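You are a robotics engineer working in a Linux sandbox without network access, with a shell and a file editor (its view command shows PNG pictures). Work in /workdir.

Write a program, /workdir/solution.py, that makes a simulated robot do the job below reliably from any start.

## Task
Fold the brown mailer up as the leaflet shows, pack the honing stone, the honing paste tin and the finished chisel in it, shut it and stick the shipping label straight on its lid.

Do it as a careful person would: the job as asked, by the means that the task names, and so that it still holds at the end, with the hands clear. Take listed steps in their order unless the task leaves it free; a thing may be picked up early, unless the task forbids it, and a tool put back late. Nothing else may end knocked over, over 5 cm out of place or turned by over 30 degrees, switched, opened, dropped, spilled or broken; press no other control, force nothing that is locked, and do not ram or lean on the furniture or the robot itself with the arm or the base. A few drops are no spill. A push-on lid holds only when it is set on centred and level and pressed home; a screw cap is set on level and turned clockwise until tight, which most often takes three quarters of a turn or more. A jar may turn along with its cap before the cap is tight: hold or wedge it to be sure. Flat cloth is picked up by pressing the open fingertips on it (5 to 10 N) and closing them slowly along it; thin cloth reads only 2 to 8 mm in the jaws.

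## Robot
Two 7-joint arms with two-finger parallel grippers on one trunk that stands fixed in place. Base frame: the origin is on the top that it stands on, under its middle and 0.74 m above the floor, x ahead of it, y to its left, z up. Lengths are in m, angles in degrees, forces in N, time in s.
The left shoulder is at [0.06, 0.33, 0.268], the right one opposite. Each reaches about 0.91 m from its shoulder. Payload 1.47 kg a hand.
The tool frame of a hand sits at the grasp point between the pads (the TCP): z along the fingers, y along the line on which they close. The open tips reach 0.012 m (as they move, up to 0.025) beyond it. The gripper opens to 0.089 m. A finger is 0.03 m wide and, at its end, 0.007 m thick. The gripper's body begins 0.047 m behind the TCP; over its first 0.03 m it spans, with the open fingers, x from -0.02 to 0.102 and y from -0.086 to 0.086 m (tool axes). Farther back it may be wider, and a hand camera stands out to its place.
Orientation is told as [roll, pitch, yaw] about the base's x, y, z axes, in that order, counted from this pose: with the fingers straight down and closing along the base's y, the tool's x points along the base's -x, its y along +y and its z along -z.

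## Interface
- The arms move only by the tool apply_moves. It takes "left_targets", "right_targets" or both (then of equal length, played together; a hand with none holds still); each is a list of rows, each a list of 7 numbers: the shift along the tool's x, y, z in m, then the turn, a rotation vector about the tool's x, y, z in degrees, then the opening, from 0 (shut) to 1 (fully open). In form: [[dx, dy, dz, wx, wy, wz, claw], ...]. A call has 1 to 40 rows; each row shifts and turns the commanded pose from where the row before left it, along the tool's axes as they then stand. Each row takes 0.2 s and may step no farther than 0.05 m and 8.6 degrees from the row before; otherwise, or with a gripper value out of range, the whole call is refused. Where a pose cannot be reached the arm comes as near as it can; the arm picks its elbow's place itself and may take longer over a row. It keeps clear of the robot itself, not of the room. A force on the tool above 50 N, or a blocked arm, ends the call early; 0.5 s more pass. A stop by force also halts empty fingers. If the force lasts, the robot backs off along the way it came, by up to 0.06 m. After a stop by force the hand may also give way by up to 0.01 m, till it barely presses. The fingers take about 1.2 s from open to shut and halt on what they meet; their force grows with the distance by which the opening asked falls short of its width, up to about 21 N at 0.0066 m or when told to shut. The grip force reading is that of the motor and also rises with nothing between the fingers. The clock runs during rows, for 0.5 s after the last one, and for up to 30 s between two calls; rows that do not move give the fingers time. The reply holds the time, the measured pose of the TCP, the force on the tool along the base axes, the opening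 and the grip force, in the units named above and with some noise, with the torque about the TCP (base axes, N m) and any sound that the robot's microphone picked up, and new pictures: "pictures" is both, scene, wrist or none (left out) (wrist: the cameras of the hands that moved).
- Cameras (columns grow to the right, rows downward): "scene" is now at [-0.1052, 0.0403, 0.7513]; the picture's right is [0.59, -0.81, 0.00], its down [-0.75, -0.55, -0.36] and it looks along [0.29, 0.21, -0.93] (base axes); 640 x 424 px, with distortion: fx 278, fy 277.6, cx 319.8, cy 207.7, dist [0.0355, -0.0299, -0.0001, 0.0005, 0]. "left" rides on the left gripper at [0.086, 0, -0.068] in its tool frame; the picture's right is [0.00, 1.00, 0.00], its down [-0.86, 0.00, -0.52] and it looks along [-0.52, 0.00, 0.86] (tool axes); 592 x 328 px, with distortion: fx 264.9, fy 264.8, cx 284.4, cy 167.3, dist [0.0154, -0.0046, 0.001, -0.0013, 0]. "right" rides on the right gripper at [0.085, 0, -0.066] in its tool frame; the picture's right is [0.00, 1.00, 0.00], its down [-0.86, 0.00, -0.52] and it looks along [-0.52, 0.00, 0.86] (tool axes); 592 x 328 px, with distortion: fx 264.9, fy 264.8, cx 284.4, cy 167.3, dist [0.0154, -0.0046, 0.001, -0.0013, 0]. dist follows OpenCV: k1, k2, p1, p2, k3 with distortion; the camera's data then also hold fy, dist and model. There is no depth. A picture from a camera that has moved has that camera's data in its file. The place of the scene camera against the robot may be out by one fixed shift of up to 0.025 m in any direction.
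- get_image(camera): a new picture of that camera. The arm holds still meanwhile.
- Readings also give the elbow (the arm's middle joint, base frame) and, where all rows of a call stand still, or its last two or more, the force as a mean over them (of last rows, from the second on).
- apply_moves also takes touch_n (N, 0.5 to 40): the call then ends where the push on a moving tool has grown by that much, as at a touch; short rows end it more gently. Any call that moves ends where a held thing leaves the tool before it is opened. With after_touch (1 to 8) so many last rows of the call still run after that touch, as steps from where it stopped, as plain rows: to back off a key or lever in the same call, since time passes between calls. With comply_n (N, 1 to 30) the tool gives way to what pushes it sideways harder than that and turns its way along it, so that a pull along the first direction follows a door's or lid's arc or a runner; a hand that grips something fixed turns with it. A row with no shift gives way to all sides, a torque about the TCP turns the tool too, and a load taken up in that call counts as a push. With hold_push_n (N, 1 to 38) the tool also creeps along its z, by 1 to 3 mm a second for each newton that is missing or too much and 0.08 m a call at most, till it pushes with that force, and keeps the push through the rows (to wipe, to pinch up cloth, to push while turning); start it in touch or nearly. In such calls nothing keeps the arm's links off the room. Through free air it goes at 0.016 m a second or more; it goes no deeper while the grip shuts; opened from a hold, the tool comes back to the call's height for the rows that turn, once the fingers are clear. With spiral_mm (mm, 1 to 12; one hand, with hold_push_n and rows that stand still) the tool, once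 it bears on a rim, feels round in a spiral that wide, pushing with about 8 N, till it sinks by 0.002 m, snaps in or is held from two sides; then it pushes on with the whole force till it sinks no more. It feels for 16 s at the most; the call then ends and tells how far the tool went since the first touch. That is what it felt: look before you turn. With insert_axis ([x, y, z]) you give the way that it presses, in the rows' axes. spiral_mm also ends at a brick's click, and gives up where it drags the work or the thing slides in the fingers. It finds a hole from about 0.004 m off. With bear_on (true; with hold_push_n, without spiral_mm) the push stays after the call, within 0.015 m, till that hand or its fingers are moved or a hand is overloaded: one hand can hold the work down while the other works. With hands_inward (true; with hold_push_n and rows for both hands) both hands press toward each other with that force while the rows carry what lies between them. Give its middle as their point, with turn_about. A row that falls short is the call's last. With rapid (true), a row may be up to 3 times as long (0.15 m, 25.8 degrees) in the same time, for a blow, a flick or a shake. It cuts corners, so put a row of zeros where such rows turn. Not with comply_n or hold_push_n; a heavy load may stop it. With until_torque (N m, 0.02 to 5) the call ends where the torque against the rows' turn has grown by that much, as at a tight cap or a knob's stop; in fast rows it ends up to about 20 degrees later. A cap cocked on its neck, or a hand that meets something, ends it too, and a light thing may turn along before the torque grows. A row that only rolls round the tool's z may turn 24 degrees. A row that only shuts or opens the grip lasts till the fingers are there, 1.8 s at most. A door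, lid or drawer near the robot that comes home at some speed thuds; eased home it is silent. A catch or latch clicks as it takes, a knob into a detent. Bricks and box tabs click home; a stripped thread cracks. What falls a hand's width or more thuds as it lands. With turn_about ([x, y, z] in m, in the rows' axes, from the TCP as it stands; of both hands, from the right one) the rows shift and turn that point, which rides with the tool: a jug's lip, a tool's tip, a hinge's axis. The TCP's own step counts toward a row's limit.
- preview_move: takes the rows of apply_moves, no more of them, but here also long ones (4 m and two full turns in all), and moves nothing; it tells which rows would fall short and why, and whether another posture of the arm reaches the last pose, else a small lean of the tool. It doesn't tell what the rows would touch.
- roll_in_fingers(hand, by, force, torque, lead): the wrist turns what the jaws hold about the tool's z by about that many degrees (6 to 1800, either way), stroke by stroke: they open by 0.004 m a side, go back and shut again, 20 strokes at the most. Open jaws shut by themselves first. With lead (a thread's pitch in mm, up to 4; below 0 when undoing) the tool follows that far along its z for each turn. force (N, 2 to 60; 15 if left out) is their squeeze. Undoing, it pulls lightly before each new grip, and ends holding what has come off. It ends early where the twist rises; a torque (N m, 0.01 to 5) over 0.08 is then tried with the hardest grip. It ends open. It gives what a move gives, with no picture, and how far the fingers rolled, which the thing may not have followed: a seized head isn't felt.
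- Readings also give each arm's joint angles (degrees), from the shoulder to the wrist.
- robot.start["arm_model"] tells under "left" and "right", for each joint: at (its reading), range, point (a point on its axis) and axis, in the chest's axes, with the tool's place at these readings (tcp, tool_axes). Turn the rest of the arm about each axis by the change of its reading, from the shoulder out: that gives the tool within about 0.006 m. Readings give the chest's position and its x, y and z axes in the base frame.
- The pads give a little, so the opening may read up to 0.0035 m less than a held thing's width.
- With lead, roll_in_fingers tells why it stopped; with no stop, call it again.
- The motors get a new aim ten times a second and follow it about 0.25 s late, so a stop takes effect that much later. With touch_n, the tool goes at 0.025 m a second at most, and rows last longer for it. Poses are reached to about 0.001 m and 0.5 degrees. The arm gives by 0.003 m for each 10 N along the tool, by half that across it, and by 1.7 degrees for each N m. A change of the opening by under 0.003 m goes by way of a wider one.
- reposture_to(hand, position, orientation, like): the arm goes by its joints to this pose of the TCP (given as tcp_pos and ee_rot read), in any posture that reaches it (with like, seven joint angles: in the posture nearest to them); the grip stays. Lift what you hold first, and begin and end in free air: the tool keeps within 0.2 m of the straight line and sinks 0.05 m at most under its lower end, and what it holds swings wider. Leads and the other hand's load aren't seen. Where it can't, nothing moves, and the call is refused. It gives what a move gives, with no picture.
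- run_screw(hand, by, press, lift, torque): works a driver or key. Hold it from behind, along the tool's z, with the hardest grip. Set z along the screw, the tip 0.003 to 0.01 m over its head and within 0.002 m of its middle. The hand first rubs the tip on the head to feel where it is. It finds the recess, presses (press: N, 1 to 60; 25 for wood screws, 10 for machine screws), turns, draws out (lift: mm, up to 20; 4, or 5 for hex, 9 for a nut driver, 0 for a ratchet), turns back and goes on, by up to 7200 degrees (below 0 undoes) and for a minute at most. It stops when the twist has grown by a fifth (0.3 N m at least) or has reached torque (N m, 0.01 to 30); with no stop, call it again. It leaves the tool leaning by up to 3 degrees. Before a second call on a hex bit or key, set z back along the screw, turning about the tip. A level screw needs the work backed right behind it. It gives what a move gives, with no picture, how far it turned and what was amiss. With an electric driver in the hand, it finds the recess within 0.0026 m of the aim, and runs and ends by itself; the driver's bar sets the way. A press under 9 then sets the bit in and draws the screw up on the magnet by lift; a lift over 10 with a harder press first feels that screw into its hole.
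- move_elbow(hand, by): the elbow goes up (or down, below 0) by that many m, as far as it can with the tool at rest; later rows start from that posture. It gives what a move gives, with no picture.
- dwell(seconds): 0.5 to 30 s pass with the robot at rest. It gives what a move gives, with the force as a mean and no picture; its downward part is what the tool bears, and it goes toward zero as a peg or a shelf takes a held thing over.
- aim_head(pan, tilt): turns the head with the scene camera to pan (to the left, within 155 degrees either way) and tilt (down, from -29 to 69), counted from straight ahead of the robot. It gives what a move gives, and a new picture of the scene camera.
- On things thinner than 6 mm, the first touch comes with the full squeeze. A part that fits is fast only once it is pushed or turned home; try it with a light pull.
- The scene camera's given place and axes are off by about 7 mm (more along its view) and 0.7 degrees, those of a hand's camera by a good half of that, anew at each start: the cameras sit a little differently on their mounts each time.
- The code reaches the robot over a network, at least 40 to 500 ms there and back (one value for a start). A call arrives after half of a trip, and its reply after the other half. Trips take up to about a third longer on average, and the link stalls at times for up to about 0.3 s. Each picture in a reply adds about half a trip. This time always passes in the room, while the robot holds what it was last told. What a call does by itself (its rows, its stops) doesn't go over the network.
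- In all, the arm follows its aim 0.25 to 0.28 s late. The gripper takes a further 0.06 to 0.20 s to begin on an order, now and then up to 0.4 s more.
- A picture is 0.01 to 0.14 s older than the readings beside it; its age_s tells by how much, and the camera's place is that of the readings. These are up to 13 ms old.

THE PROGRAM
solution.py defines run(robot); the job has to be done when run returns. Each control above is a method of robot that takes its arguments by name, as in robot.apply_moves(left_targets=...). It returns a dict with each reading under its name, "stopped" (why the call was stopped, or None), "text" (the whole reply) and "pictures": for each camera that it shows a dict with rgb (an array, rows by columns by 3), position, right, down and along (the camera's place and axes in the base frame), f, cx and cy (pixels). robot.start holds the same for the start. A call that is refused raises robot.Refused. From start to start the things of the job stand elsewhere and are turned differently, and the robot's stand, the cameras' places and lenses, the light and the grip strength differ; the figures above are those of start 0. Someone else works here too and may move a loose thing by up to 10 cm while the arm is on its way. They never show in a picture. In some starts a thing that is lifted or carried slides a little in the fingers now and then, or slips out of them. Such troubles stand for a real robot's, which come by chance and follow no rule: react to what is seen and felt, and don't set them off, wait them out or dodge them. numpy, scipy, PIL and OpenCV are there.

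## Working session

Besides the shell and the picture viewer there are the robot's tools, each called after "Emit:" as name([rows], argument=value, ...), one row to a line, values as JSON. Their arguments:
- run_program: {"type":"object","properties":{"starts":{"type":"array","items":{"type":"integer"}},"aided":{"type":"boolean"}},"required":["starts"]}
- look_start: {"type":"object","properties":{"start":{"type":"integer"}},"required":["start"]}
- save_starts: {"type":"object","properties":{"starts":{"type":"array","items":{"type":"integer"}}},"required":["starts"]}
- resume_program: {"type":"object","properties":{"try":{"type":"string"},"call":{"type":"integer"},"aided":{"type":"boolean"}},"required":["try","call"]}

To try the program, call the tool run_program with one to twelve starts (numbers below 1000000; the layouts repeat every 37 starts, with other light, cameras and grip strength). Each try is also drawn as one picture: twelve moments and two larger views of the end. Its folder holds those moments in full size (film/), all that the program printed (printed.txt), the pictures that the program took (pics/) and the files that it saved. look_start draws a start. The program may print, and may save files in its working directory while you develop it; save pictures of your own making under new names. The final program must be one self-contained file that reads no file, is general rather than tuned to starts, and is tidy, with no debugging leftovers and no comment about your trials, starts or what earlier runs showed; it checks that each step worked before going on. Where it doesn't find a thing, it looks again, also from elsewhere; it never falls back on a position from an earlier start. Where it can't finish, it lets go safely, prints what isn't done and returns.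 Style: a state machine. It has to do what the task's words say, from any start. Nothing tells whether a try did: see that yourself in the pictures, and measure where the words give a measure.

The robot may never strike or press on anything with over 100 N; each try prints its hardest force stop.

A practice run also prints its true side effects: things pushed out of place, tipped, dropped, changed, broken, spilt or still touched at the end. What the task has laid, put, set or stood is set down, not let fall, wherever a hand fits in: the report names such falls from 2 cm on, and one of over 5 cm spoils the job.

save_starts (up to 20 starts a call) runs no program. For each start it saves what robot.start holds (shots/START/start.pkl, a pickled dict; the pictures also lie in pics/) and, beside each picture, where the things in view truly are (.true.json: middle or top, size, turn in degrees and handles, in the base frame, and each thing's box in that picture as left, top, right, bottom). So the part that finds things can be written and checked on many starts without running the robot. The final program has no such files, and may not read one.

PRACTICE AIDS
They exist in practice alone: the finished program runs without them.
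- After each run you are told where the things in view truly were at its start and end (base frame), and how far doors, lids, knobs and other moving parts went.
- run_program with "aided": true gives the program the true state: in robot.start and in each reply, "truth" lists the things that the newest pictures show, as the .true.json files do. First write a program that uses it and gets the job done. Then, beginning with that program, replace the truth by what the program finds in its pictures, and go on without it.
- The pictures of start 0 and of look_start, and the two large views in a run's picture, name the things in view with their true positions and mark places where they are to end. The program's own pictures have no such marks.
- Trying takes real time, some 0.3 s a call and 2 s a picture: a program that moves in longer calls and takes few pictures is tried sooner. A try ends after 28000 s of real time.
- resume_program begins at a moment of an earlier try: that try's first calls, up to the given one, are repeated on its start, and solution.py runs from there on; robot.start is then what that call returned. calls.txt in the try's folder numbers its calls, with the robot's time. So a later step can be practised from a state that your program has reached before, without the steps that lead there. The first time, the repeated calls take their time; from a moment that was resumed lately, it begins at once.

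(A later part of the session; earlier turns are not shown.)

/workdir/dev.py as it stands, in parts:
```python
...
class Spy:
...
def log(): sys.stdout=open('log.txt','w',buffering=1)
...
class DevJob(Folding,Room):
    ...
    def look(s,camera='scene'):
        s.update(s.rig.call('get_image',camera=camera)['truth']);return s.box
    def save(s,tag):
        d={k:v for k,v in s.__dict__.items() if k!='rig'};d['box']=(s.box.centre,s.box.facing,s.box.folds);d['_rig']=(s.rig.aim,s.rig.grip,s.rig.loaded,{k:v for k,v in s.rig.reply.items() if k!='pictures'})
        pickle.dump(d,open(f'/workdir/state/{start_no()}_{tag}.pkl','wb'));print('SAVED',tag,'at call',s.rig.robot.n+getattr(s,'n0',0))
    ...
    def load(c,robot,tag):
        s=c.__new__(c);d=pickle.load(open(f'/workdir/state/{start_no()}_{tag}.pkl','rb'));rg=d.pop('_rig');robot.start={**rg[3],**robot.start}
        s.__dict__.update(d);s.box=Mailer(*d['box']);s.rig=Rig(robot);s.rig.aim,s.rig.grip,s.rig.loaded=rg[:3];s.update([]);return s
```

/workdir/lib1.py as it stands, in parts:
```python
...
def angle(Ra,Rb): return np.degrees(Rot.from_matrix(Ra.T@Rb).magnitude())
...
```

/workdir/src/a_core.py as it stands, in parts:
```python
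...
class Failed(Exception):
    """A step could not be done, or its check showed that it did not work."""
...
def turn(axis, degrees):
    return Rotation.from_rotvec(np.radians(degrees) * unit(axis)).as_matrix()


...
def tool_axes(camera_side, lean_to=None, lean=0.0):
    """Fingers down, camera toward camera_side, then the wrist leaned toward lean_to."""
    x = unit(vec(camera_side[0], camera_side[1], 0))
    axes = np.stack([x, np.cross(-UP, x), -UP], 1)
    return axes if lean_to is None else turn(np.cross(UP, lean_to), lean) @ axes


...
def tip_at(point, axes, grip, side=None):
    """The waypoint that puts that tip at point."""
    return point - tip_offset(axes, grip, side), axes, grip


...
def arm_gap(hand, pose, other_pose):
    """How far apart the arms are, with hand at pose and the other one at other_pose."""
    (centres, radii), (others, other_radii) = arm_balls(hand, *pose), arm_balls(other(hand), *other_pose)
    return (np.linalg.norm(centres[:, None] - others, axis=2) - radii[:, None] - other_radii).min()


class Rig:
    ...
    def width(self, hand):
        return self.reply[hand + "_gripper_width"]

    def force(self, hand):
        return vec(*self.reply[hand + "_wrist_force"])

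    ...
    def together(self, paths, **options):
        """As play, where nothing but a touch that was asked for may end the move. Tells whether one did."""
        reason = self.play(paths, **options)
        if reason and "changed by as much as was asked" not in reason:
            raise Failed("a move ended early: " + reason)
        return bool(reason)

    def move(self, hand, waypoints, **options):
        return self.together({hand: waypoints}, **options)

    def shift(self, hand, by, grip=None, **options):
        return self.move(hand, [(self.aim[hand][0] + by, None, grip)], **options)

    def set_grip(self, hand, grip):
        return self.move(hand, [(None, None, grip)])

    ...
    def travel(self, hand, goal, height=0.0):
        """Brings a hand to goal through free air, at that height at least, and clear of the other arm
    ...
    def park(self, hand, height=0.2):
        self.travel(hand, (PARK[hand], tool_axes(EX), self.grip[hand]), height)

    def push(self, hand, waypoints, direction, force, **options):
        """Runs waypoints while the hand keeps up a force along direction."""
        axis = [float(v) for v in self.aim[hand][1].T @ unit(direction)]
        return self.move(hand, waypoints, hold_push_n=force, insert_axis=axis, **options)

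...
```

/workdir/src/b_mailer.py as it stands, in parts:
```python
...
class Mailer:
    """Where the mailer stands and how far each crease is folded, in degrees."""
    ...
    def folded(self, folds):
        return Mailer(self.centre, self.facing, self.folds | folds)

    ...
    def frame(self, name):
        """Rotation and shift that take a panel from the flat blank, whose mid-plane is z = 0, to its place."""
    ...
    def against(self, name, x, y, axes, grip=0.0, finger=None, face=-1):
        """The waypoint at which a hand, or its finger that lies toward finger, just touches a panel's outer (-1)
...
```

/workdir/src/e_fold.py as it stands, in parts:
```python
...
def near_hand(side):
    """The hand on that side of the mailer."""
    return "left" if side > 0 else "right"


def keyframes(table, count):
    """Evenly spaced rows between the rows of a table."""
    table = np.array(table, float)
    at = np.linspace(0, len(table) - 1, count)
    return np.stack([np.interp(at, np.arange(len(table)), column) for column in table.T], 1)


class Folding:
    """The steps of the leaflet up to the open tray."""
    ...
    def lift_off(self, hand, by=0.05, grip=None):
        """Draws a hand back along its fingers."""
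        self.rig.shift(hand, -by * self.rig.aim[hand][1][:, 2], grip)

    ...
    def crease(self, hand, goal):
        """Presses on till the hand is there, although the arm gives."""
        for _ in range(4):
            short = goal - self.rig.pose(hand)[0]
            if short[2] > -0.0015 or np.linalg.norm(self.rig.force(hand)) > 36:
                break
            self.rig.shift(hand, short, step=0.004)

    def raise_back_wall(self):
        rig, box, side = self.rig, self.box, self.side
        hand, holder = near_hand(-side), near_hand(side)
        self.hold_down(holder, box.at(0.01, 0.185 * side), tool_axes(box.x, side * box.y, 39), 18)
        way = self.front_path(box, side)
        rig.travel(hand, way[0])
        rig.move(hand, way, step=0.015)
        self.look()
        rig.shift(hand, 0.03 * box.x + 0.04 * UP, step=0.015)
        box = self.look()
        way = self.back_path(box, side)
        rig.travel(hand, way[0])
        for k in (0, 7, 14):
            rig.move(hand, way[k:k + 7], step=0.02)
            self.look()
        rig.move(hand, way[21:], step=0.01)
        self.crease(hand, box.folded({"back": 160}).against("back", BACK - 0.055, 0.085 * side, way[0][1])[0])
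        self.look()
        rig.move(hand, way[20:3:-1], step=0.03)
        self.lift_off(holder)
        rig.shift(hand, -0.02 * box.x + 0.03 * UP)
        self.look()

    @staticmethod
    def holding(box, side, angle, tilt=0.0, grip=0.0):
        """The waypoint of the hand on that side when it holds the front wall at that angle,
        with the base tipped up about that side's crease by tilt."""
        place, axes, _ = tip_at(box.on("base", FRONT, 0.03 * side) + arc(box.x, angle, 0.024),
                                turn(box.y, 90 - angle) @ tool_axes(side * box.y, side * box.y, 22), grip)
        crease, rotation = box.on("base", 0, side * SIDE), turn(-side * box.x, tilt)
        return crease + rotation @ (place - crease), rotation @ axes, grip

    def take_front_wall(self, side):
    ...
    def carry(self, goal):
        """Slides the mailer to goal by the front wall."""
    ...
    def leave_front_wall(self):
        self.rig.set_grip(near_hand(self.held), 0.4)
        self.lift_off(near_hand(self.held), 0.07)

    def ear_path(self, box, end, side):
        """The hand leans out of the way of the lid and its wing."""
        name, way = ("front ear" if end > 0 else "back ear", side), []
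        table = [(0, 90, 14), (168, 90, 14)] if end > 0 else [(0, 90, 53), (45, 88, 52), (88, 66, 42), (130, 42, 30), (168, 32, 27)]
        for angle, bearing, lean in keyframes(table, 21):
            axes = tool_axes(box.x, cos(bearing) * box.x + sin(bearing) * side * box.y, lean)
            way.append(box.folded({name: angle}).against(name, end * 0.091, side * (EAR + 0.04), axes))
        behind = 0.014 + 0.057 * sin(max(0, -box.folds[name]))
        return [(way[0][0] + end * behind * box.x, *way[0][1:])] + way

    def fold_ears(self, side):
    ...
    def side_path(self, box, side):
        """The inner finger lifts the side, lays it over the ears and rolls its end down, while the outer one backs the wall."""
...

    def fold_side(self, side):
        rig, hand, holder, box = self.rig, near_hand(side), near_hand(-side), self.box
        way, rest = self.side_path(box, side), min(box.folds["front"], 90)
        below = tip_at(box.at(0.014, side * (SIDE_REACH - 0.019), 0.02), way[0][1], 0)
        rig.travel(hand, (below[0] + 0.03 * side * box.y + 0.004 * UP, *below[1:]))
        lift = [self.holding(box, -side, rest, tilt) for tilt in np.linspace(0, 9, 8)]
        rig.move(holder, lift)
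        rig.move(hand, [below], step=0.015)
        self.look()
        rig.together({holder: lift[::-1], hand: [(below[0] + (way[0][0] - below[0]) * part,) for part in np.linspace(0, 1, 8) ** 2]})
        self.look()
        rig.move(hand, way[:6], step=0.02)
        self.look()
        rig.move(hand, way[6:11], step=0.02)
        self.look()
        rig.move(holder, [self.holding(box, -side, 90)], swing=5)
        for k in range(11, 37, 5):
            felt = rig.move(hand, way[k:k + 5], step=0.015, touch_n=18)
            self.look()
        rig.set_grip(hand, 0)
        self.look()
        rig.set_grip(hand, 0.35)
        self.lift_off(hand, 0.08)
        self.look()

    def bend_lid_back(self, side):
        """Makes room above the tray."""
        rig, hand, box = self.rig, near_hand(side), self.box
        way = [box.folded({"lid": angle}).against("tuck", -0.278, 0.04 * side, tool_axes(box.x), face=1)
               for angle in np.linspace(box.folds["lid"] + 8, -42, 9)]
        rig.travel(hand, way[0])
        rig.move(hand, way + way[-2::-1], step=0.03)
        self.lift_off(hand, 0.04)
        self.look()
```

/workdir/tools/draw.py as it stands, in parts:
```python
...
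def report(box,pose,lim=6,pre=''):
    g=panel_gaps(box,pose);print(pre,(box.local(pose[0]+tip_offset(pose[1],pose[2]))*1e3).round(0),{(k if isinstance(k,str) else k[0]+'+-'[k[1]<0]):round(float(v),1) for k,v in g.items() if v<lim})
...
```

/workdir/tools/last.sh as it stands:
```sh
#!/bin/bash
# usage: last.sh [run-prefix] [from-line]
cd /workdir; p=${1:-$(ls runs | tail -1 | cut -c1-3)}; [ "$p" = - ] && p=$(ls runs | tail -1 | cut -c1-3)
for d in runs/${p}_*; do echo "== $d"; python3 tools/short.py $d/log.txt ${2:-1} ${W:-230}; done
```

```bash
cd /workdir
python3 - <<'E'
p='/workdir/src/e_fold.py';s=open(p).read()
s=s.replace('''        self.crease(hand, box.folded({"back": 160}).against("back", BACK - 0.055, 0.085 * side, way[0][1])[0])
''','')
s=s.replace('''        rig.move(hand, way, step=0.015)
        self.look()
        rig.shift(hand, 0.03 * box.x + 0.04 * UP, step=0.015)
''','''        rig.move(hand, way, step=0.015)
        self.crease(hand, self.look().folded({"front": 160}).against("front", FRONT + 0.055, 0.088 * side, way[0][1])[0])
        self.look()
        rig.move(hand, way[:4:-1] + [(way[5][0] + 0.04 * UP,)])
''')
s=s.replace('''            if short[2] > -0.0015 or np.linalg.norm(self.rig.force(hand)) > 36:
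                break
            self.rig.shift(hand, short, step=0.004)
''','''            if short[2] > -0.002:
                break
            self.rig.push(hand, STILL * 4, short * vec(1, 1, 0) + 1.3 * short[2] * UP, force)
''').replace("        for _ in range(4):\n            short","        for force in (20, 27, 31, 35, 38):\n            short")
s=s.replace('''    def holding(box, side, angle, tilt=0.0, grip=0.0):
        """The waypoint of the hand on that side when it holds the front wall at that angle,
        with the base tipped up about that side's crease by tilt."""
        place, axes, _ = tip_at(box.on("base", FRONT, 0.03 * side) + arc(box.x, angle, 0.024),
                                turn(box.y, 90 - angle) @ tool_axes(side * box.y, side * box.y, 22), grip)
        crease, rotation = box.on("base", 0, side * SIDE), turn(-side * box.x, tilt)
        return crease + rotation @ (place - crease), rotation @ axes, grip
''','''    def holding(box, side, angle, grip=0.0):
        """The waypoint of the hand on that side when it holds the front wall at that angle."""
        return tip_at(box.on("base", FRONT, 0.03 * side) + arc(box.x, angle, 0.024),
                      turn(box.y, 90 - angle) @ tool_axes(side * box.y, side * box.y, 22), grip)
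''')
s=s.replace("[(0, 90, 14), (168, 90, 14)] if end > 0 else [(0, 90, 53), (45, 88, 52), (88, 66, 42), (130, 42, 30), (168, 32, 27)]","[(0, 90, 14), (168, 90, 14)] if end > 0 else [(0, 90, 47), (45, 90, 44), (88, 85, 30), (132, 75, 18), (176, 60, 16)]")
s=s.replace("end * 0.091, side","end * 0.087, side")
i=s.index("    def fold_side(");j=s.index("    def bend_lid_back")
s=s[:i]+'''    def take_back_ear(self, side):
        """Grips that back ear and draws the back wall upright by it."""
        rig, hand, box = self.rig, near_hand(side), self.box

        def on_ear(back, ear, grip=0.0):
            bent = box.folded({"back": back, ("back ear", side): ear})
            rotation = bent.frame(("back ear", side))[0]
            along, down = side * rotation[:, 1], rotation[:, 0]
            axes = np.stack([along, np.cross(down, along), down], 1) @ turn(EY, -22)
            return tip_at(bent.on(("back ear", side), BACK - 0.02, side * (EAR + 0.033)), axes, grip)
        place, axes, grip = on_ear(box.folds["back"], 90, 0.33)
        rig.travel(hand, (place - 0.06 * axes[:, 2], axes, grip))
        rig.move(hand, [(place,)], step=0.02)
        rig.set_grip(hand, 0)
        if rig.width(hand) < 0.001:
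            raise Failed("the back ear was not caught")
        rig.move(hand, [on_ear(back, 90) for back in np.linspace(box.folds["back"], 93, 7)])
        self.look()

    def fold_side(self, side):
        rig, hand, holder, box = self.rig, near_hand(side), near_hand(-side), self.box
        way = self.side_path(box, side)
        below = tip_at(box.at(0.014, side * (SIDE_REACH - 0.019), 0.02), way[0][1], 0)
        rig.travel(hand, (below[0] + 0.03 * side * box.y + 0.004 * UP, *below[1:]))
        (place, axes), crease = rig.aim[holder], box.on("base", 0, -side * SIDE)
        lift = [(crease + rotation @ (place - crease), rotation @ axes)
                for rotation in (turn(side * box.x, tilt) for tilt in np.linspace(0, 10, 6))]
        rig.move(holder, lift)
        rig.move(hand, [below], step=0.015)
        self.look()
        rig.together({holder: lift[::-1], hand: [(below[0] + (way[0][0] - below[0]) * part,) for part in np.linspace(0, 1, 6) ** 2]})
        rig.push(holder, STILL * 4, -UP, 12, bear_on=True)
        self.look()
        rig.move(hand, way[:6], step=0.02)
        self.look()
        rig.move(hand, way[6:11], step=0.02)
        self.look()
        for k in range(11, 37, 5):
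            felt = rig.move(hand, way[k:k + 5], step=0.015, touch_n=18)
            self.look()
            if felt:
                raise Failed("the side would not roll")
        rig.set_grip(hand, 0)
        self.look()

'''+s[j:]
open(p,'w').write(s)
E
cat > v/t.py <<'E'
import sys;sys.path.insert(0,'/workdir/tools')
from draw import *
F=Folding();side=1
for back,lid in((69,5),(58,4)):
  box=Mailer((0.39,0.1),-10,{'front':90,'back':back,'lid':lid,('front ear',1):-37})
  kf=[0]+list(keyframes([(0,),(45,),(88,),(132,),(176,)],21)[:,0])
  for w,a in list(zip(F.ear_path(box,-1,side),kf))[::3]:
    report(box.folded({('back ear',1):a}),w,10,f"{a:.0f} gap {arm_gap('left',w,F.holding(box,-1,90))*1e3:.0f}")
box=box.folded({('back ear',1):88})
for w,a in list(zip(F.ear_path(box,1,side),[-37]+list(np.linspace(0,168,21))))[::3]:
    report(box.folded({('front ear',1):a}),w,10,f"{a:.0f} gap {arm_gap('left',w,F.holding(box,-1,90))*1e3:.0f}")
for back in (58,93):
  for side in SIDES:
    bent = box.folded({"back": back, ("back ear", side): 90,("front ear", side): 90})
    rotation = bent.frame(("back ear", side))[0]
    along, down = side * rotation[:, 1], rotation[:, 0]
    axes = np.stack([along, np.cross(down, along), down], 1) @ turn(EY, -22)
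    w=tip_at(bent.on(("back ear", side), BACK - 0.02, side * (EAR + 0.033)), axes, .33);report(bent,w,15,str((axes.T@np.stack([box.x,box.y,UP],1)).round(2).tolist()))
E
python3 v/t.py
cat > solution.py <<'E'
import sys; sys.path.insert(0,'/workdir')
from dev import *
def run(robot):
    log();j=DevJob.load(Spy(robot),'front');j.n0=34;t0=time.time()
    try:
        j.raise_back_wall();j.save('back')
        home=Mailer((0.36,0.1),0)
        for s in SIDES:
            j.rig.park(near_hand(s))
            j.take_front_wall(-s)
            j.carry(Mailer((0.39,0.1),-10*s))
            j.fold_ears(s)
            j.carry(home)
            j.leave_front_wall()
            j.save(f'ears{s}')
        j.take_back_ear(1)
        j.fold_side(-1);j.save('side')
        j.rig.set_grip('left',0.33);j.lift_off('left',0.07);j.look()
        j.bend_lid_back(1)
        j.fold_side(1);j.save('side2')
        for h in HANDS: j.rig.set_grip(h,0.35);j.lift_off(h,0.08)
        j.look()
    except Failed as e: print('FAILED',e)
    print(time.time()-t0)
E
```

```text
0 gap 217 [-107.  149.   21.] {}
18 gap 197 [-75. 149.  24.] {'back ear+': 0.0}
45 gap 182 [-55. 144.  31.] {'back ear+': 0.0}
71 gap 159 [-39. 129.  37.] {'back ear+': 0.0}
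97 gap 130 [-33. 109.  40.] {'back ear+': 0.0}
123 gap 105 [-33.  94.  40.] {'back ear+': 0.0}
150 gap 89 [-40.  78.  37.] {'back ear+': 0.0}
176 gap 77 [-54.  66.  31.] {'back': 2.3, 'back ear+': 0.0, 'wing+': 9.4}
0 gap 223 [-112.  152.   15.] {}
18 gap 202 [-81. 151.  21.] {'back ear+': -0.0}
45 gap 185 [-60. 144.  32.] {'back ear+': 0.0}
71 gap 164 [-46. 129.  41.] {'back ear+': -0.0}
97 gap 133 [-41. 109.  45.] {'back ear+': -0.0}
123 gap 108 [-41.  93.  44.] {'back ear+': -0.0}
150 gap 90 [-48.  77.  40.] {'back ear+': 0.0}
176 gap 78 [-61.  66.  32.] {'back': 2.3, 'back ear+': -0.0}
-37 gap 134 [126. 145.  27.] {}
17 gap 127 [ 67. 148.  27.] {'front ear+': -0.0}
42 gap 125 [ 47. 146.  27.] {'front ear+': 0.0}
67 gap 115 [ 30. 133.  27.] {'front ear+': 0.0}
92 gap 100 [ 21. 116.  27.] {'front ear+': -0.0}
118 gap 85 [19. 99. 27.] {'front ear+': -0.0}
143 gap 69 [24. 83. 27.] {'front ear+': 0.0}
168 gap 53 [36. 69. 27.] {'front': 8.8, 'front ear+': 0.0}
[[0.98, 0.0, 0.17], [0.0, -1.0, 0.0], [0.17, -0.0, -0.98]] [-44. 105.  36.] {'lid': 14.9, 'back ear+': 13.2, 'wing+': 14.9}
[[0.98, -0.0, 0.17], [-0.0, -1.0, -0.0], [0.17, 0.0, -0.98]] [ -44. -105.   36.] {'lid': 14.9, 'back ear-': 13.2, 'wing-': 14.9}
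[[0.91, 0.0, -0.42], [0.0, -1.0, -0.0], [-0.42, -0.0, -0.91]] [-28. 105.  20.] {'base': 10.4, 'front': 13.2, 'lid': 14.9, 'front ear+': 5.9, 'back ear+': 13.2, 'outer+': 10.4, 'wing+': 14.9, 'table': 13.4}
[[0.91, -0.0, -0.42], [-0.0, -1.0, 0.0], [-0.42, 0.0, -0.91]] [ -28. -105.   20.] {'base': 10.4, 'front': 13.2, 'lid': 14.9, 'front ear-': 5.9, 'back ear-': 13.2, 'outer-': 10.4, 'wing-': 14.9, 'table': 13.4}
```

Emit:
resume_program(try="036_start33", call=34, aided=true)

```text
start 33: the program ran to its end; ended at 227 s after 94 calls; force stops 0; side effects: pk box right back ear is still touched; pk box left roll is still touched; pk box left inner is still touched; picture: runs/040_start33/film.png
truly, at the start (base frame, m): brown mailer middle [0.321, 0.116, 0.002], turned 90.0 degrees; honing stone middle [0.418, -0.334, 0.009], turned -102.0 degrees; brown mailer inside top [0.317, 0.116, 0.003], turned 90.0 degrees; honing paste tin middle [0.411, -0.218, 0.009], turned -25.0 degrees; finished chisel middle [0.256, -0.209, 0.01], turned -154.0 degrees; shipping label middle [0.162, 0.565, 0.075], turned 71.0 degrees; brown mailer right front ear middle [0.412, 0.248, 0.002], turned to -0.0 degrees (shut 90.0, open 0.0); brown mailer right outer wall middle [0.321, 0.256, 0.002], turned to 0.0 degrees (shut 90.0, open 0.0); brown mailer right wall top middle [0.321, 0.29, 0.002], turned to 0.0 degrees (shut 90.0, open 0.0); brown mailer left inner wall middle [0.32, -0.094, 0.002], turned to 0.0 degrees (shut 90.0, open 0.0); brown mailer right inner wall middle [0.321, 0.325, 0.002], turned to 0.0 degrees (shut 90.0, open 0.0); brown mailer front wall middle [0.413, 0.115, 0.002], turned to 0.0 degrees (shut 90.0, open 0.0); brown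 mailer left wall top middle [0.32, -0.059, 0.002], turned to 0.0 degrees (shut 90.0, open 0.0); brown mailer left front ear middle [0.412, -0.017, 0.002], turned to -0.0 degrees (shut 90.0, open 0.0); brown mailer right back ear middle [0.229, 0.248, 0.002], turned to 0.0 degrees (shut 90.0, open 0.0); brown mailer left outer wall middle [0.32, -0.024, 0.002], turned to 0.0 degrees (shut 90.0, open 0.0)
truly, at the end (base frame, m): brown mailer middle [0.365, 0.104, 0.002], turned 92.0 degrees; honing stone middle [0.418, -0.334, 0.009], turned -102.0 degrees; brown mailer inside top [0.361, 0.104, 0.003], turned 92.0 degrees; honing paste tin middle [0.411, -0.218, 0.009], turned -25.0 degrees; finished chisel middle [0.256, -0.209, 0.01], turned -154.0 degrees; shipping label middle [0.162, 0.565, 0.075], turned 71.0 degrees; brown mailer right back ear middle [0.329, 0.207, 0.031], turned to 92.3 degrees (shut 90.0, open 0.0); brown mailer left inner wall middle [0.37, -0.039, 0.096], turned to -3.1 degrees (shut 90.0, open 0.0); brown mailer left wall top middle [0.37, -0.025, 0.065], turned to -2.4 degrees (shut 90.0, open 0.0); brown mailer right front ear middle [0.396, 0.211, 0.032], turned to 88.6 degrees (shut 90.0, open 0.0); brown mailer right outer wall middle [0.361, 0.244, 0.002], turned to 0.7 degrees (shut 90.0, open 0.0); brown mailer left outer wall middle [0.369, -0.014, 0.032], turned to 71.7 degrees (shut 90.0, open 0.0); brown mailer left lid wing middle [0.317, -0.018, 0.125], turned to 0.5 degrees (shut 90.0, open 0.0); brown mailer left front ear middle [0.404, -0.001, 0.032], turned to 87.9 degrees (shut 90.0, open 0.0); brown mailer left back ear middle [0.336, -0.002, 0.031], turned to 90.5 degrees (shut 90.0, open 0.0); brown mailer right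 wall top middle [0.359, 0.279, 0.002], turned to 0.1 degrees (shut 90.0, open 0.0)
truly, parts that move: brown mailer right front ear turns from 90 (shut) to 0 (open) degrees: -0 at the start, -66.8 to 168.6 on the way, 88.6 at the end; brown mailer right outer wall turns from 90 (shut) to 0 (open) degrees: 0 at the start, -0.4 to 9.6 on the way, 0.7 at the end; brown mailer right wall top turns from 90 (shut) to 0 (open) degrees: 0 at the start, 0 to 0.2 on the way, 0.1 at the end; brown mailer left inner wall turns from 90 (shut) to 0 (open) degrees: 0 at the start, -4.2 to 12 on the way, -3.1 at the end; brown mailer right inner wall turns from 90 (shut) to 0 (open) degrees: 0 at the start, 0 to 0.1 on the way, 0.1 at the end; brown mailer front wall turns from 90 (shut) to 0 (open) degrees: 0 at the start, 0 to 161 on the way, 88.5 at the end; brown mailer left wall top turns from 90 (shut) to 0 (open) degrees: 0 at the start, -3.6 to 11.2 on the way, -2.4 at the end; brown mailer left front ear turns from 90 (shut) to 0 (open) degrees: -0 at the start, -66.8 to 166.7 on the way, 87.9 at the end
```

```bash
cd /workdir && W=200 tools/last.sh - 6 | grep -v "pic $"
```

```text
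== runs/040_start33
#6 77s travel<raise_back_wall:139 l[490.2 50.2 46.3] w0.0 {lid=3} 
#7 81s raise_back_wall:140 l[391.6 32.7 67.1] F7,3.7,4.9 r[391.9 -78.6 23.7] F-1.5,-0.6,18 {-front ear=-3 front=138 +front ear=-3} box(341 116 2 12 0) 
#9 82s push<crease:132 l[387.8 32.2 62.6] F10,4.8,11 {-front ear=-13 front=144 +front ear=-13} 
#10 84s push<crease:132 l[382.7 31 58.5] F10,6,20 r[391.4 -78.9 23.7] F-3.6,-1.3,18 {-front ear=-24 front=148 +front ear=-24} box(337 115 2 13 0) 
#11 85s push<crease:132 l[379.7 30.5 54.9] F15,4.4,22 {-front ear=-37 front=152 +front ear=-37} 
#12 86s push<crease:132 l[369.2 29.2 47.9] F10,-0.9,23 r[390.3 -78.9 23.9] F-6,-1.8,19 {-front ear=-64 front=160 +front ear=-64} box(327 112 2 15 0) 
#13 0s look<raise_back_wall:142 pic {-front ear=-67 +front ear=-67}
#14 90s raise_back_wall:143 l[435.5 48 94] {-front ear=-34 front=90 +front ear=-34} 
#16 94s travel<raise_back_wall:146 l[145.5 -75.6 70.1] 
#17 97s raise_back_wall:148 l[264.8 -41.7 171.4] {-lid wing=3 lid=9 back=75} 
#19 100s raise_back_wall:148 l[356 -4.3 140.5] {lid=10 back=114} 
#21 102s raise_back_wall:148 l[330 20.7 78.9] F-0.4,-0.7,1.9 {-lid wing=1 lid=7 back=131} 
#23 103s raise_back_wall:150 l[329.9 22.4 66.2] F-1.5,-2.1,9 {-back ear=-4 back=139} 
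#25 108s raise_back_wall:152 l[225.5 -53.4 156.4] {lid=5 back=70} 
#26 109s lift_off<raise_back_wall:153 r[397.1 -111.3 55.2] 
#27 110s raise_back_wall:154 l[205.9 -58.1 186.2] 
SAVED back at call 62
#29 116s travel<park:290 l[363.9 477.6 242] 
#30 120s travel<take_front_wall:166 r[405 66.2 108.9] w36.0 
#31 121s take_front_wall:167 r[398 89.2 48.8] 
#32 123s set_grip<take_front_wall:168 r[397.4 89.4 48.7] w2.8 {back=68} 
#34 127s carry:179 r[444.2 50.4 48.8] F0.8,-0.4,4.1 {back=65} box(389 100 2 -10 0) 
#36 130s travel<fold_ears:201 l[317.3 319.5 70] 
#37 136s fold_ears:202 l[350.3 180.2 54.6] r[443.5 50.3 48.1] F-0.9,-0.6,3.2 w3.3 {+back ear=164 back=55} 
#39 138s fold_ears:204 l[377.7 216.5 64] r[443.8 49.8 47.9] F0.6,-0.4,7 w2.4 {+back ear=103} 
#40 140s lift_off<fold_ears:205 l[384.8 242.1 121.3] r[443.7 49.9 47.9] F0.2,-1.1,3.5 {+back ear=87} 
#42 143s travel<fold_ears:201 l[541.2 236.4 99.2] r[443.8 50 47.8] F-0.5,-1.5,6 
#43 149s fold_ears:202 l[439.6 166.5 50.4] r[444 49.4 47.7] F0.7,0.5,6 w3.1 {+front ear=169} 
#45 151s fold_ears:204 l[430.6 210.1 51] {+front ear=100} 
#46 153s lift_off<fold_ears:205 l[435.2 225.2 115.2] r[443.7 50.1 47.7] F-0.7,-1.9,6 {+front ear=89} 
#48 155s carry:179 r[422 61.2 47.8] F-0.6,0.9,1.4 box(359 101 2 0 0) 
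#50 158s set_grip<leave_front_wall:184 r[422 60.6 48.2] w36.2 
#51 159s lift_off<leave_front_wall:185 r[422.1 34.2 112.8] 
SAVED ears1 at call 85
#52 164s travel<park:290 r[361.3 -480.1 240.8] 
#53 168s travel<take_front_wall:166 l[427.1 163.9 109.5] w36.1 
#54 169s take_front_wall:167 l[423.7 139 47.8] 
#55 171s set_grip<take_front_wall:168 l[423.7 139.1 48.1] w2.8 box(361 101 2 0 0) 
#57 173s carry:179 l[447.5 147.8 48] box(392 100 2 10 0) 
#59 176s travel<fold_ears:201 r[314.5 -124.2 66.1] w0.0 {back=57} 
#60 182s fold_ears:202 r[345.9 18.2 54.4] {-back ear=171 back=53} 
#62 184s fold_ears:204 r[371 -19.1 67.9] {-back ear=104} 
#63 185s lift_off<fold_ears:205 r[379.6 -45.9 126] {-back ear=91} 
#65 187s travel<fold_ears:201 r[544 -38.5 98.9] 
#66 193s fold_ears:202 r[440.5 31.1 51.2] {-front ear=167} 
#68 196s fold_ears:204 r[431.4 -12.6 51.4] {-front ear=99} 
#69 197s lift_off<fold_ears:205 r[434.3 -26.4 115.4] {-front ear=88} 
#71 199s carry:179 l[424.4 138.5 47.7] F-0.6,0.6,2.8 box(362 100 2 0 0) 
#73 201s set_grip<leave_front_wall:184 l[424.3 138.5 47.6] w35.9 
#74 202s lift_off<leave_front_wall:185 l[427.1 164.4 111.7] 
SAVED ears-1 at call 108
#75 205s travel<take_back_ear:234 l[296.9 205.2 119.4] w28.9 
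#76 207s take_back_ear:235 l[311.9 204.9 62.2] 
#77 209s set_grip<take_back_ear:236 l[311.8 204.9 62] F1.3,-1.3,-0.2 w2.9 {+back ear=90} 
#78 211s take_back_ear:239 l[346 204.1 42.2] F-1.8,-0.5,3.8 {back=92} box(359 98 2 -1 0) 
#80 213s travel<fold_side:246 l[346.5 204 42.1] F-1.7,0.1,4.2 r[368 -167.8 42.1] 
#81 215s fold_side:250 l[347.1 211.4 41.8] F-1.0,-0.1,4.6 {+back ear=89 +outer=10} box(359 100 19 -2 9) 
#82 216s fold_side:251 r[368.2 -140 37.9] 
#84 218s fold_side:253 l[346.7 205.5 42.1] F-2.2,0.5,3.6 r[367.3 -146 40.4] {-inner=6 +outer=1 -wall top=7 -outer=13} box(358 98 3 -2 1) 
#85 219s push<fold_side:254 l[346.8 205.3 42.1] F-2.9,1.5,10 
#87 221s fold_side:256 l[346.9 205.1 42.1] F-2.8,2.0,13 r[368.5 -96.9 105.9] F-1.4,-1.1,-1.2 {-inner=8 -wall top=8 -outer=49} 
#89 223s fold_side:258 l[345.9 213.6 42.3] F-4.4,22,10 w5.5 r[380.6 -39.6 128.6] F7,-28,7 w34.5 {+back ear=93 -inner=12 -wall top=11 +outer=5 -outer=58} box(363 110 10 1 4) 
#91 225s fold_side:261 l[346.7 206.7 41.7] F-1.7,6,11 w3.4 r[371.5 -8.1 97] F-0.9,-4.4,9 w64.0 {+back ear=92 -inner=-4 -wall top=-4 -outer=73} box(364 104 2 1 0) 
#93 227s fold_side:261 l[347.1 206.4 41.7] F-2.7,4.8,13 r[375.5 -7.7 96] F-0.3,-4.6,1.9 row 3 (right hand): touch
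FAILED the side would not roll
271.9111382961273
```

```bash
cd /workdir; ls; ls src tools state; wc -l src/*.py dev.py solution.py; cat solution.py
```

```text
__pycache__
dev.py
kin.py
lib0.py
lib1.py
pics
runs
shots
solution.py
src
start0
state
tools
v
src:
a_core.py
b_mailer.py
e_fold.py
f_room.py

state:
2_back.pkl
2_front.pkl
33_back.pkl
33_ears-1.pkl
33_ears1.pkl
33_front.pkl
33_side.pkl
33_tilt.pkl

tools:
draw.py
last.sh
layouts.py
mont.py
short.py
  306 src/a_core.py
  118 src/b_mailer.py
  276 src/e_fold.py
   41 src/f_room.py
   77 dev.py
   24 solution.py
  842 total
import sys; sys.path.insert(0,'/workdir')
from dev import *
def run(robot):
    log();j=DevJob.load(Spy(robot),'front');j.n0=34;t0=time.time()
    try:
        j.raise_back_wall();j.save('back')
        home=Mailer((0.36,0.1),0)
        for s in SIDES:
            j.rig.park(near_hand(s))
            j.take_front_wall(-s)
            j.carry(Mailer((0.39,0.1),-10*s))
            j.fold_ears(s)
            j.carry(home)
            j.leave_front_wall()
            j.save(f'ears{s}')
        j.take_back_ear(1)
        j.fold_side(-1);j.save('side')
        j.rig.set_grip('left',0.33);j.lift_off('left',0.07);j.look()
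        j.bend_lid_back(1)
        j.fold_side(1);j.save('side2')
        for h in HANDS: j.rig.set_grip(h,0.35);j.lift_off(h,0.08)
        j.look()
    except Failed as e: print('FAILED',e)
    print(time.time()-t0)
```

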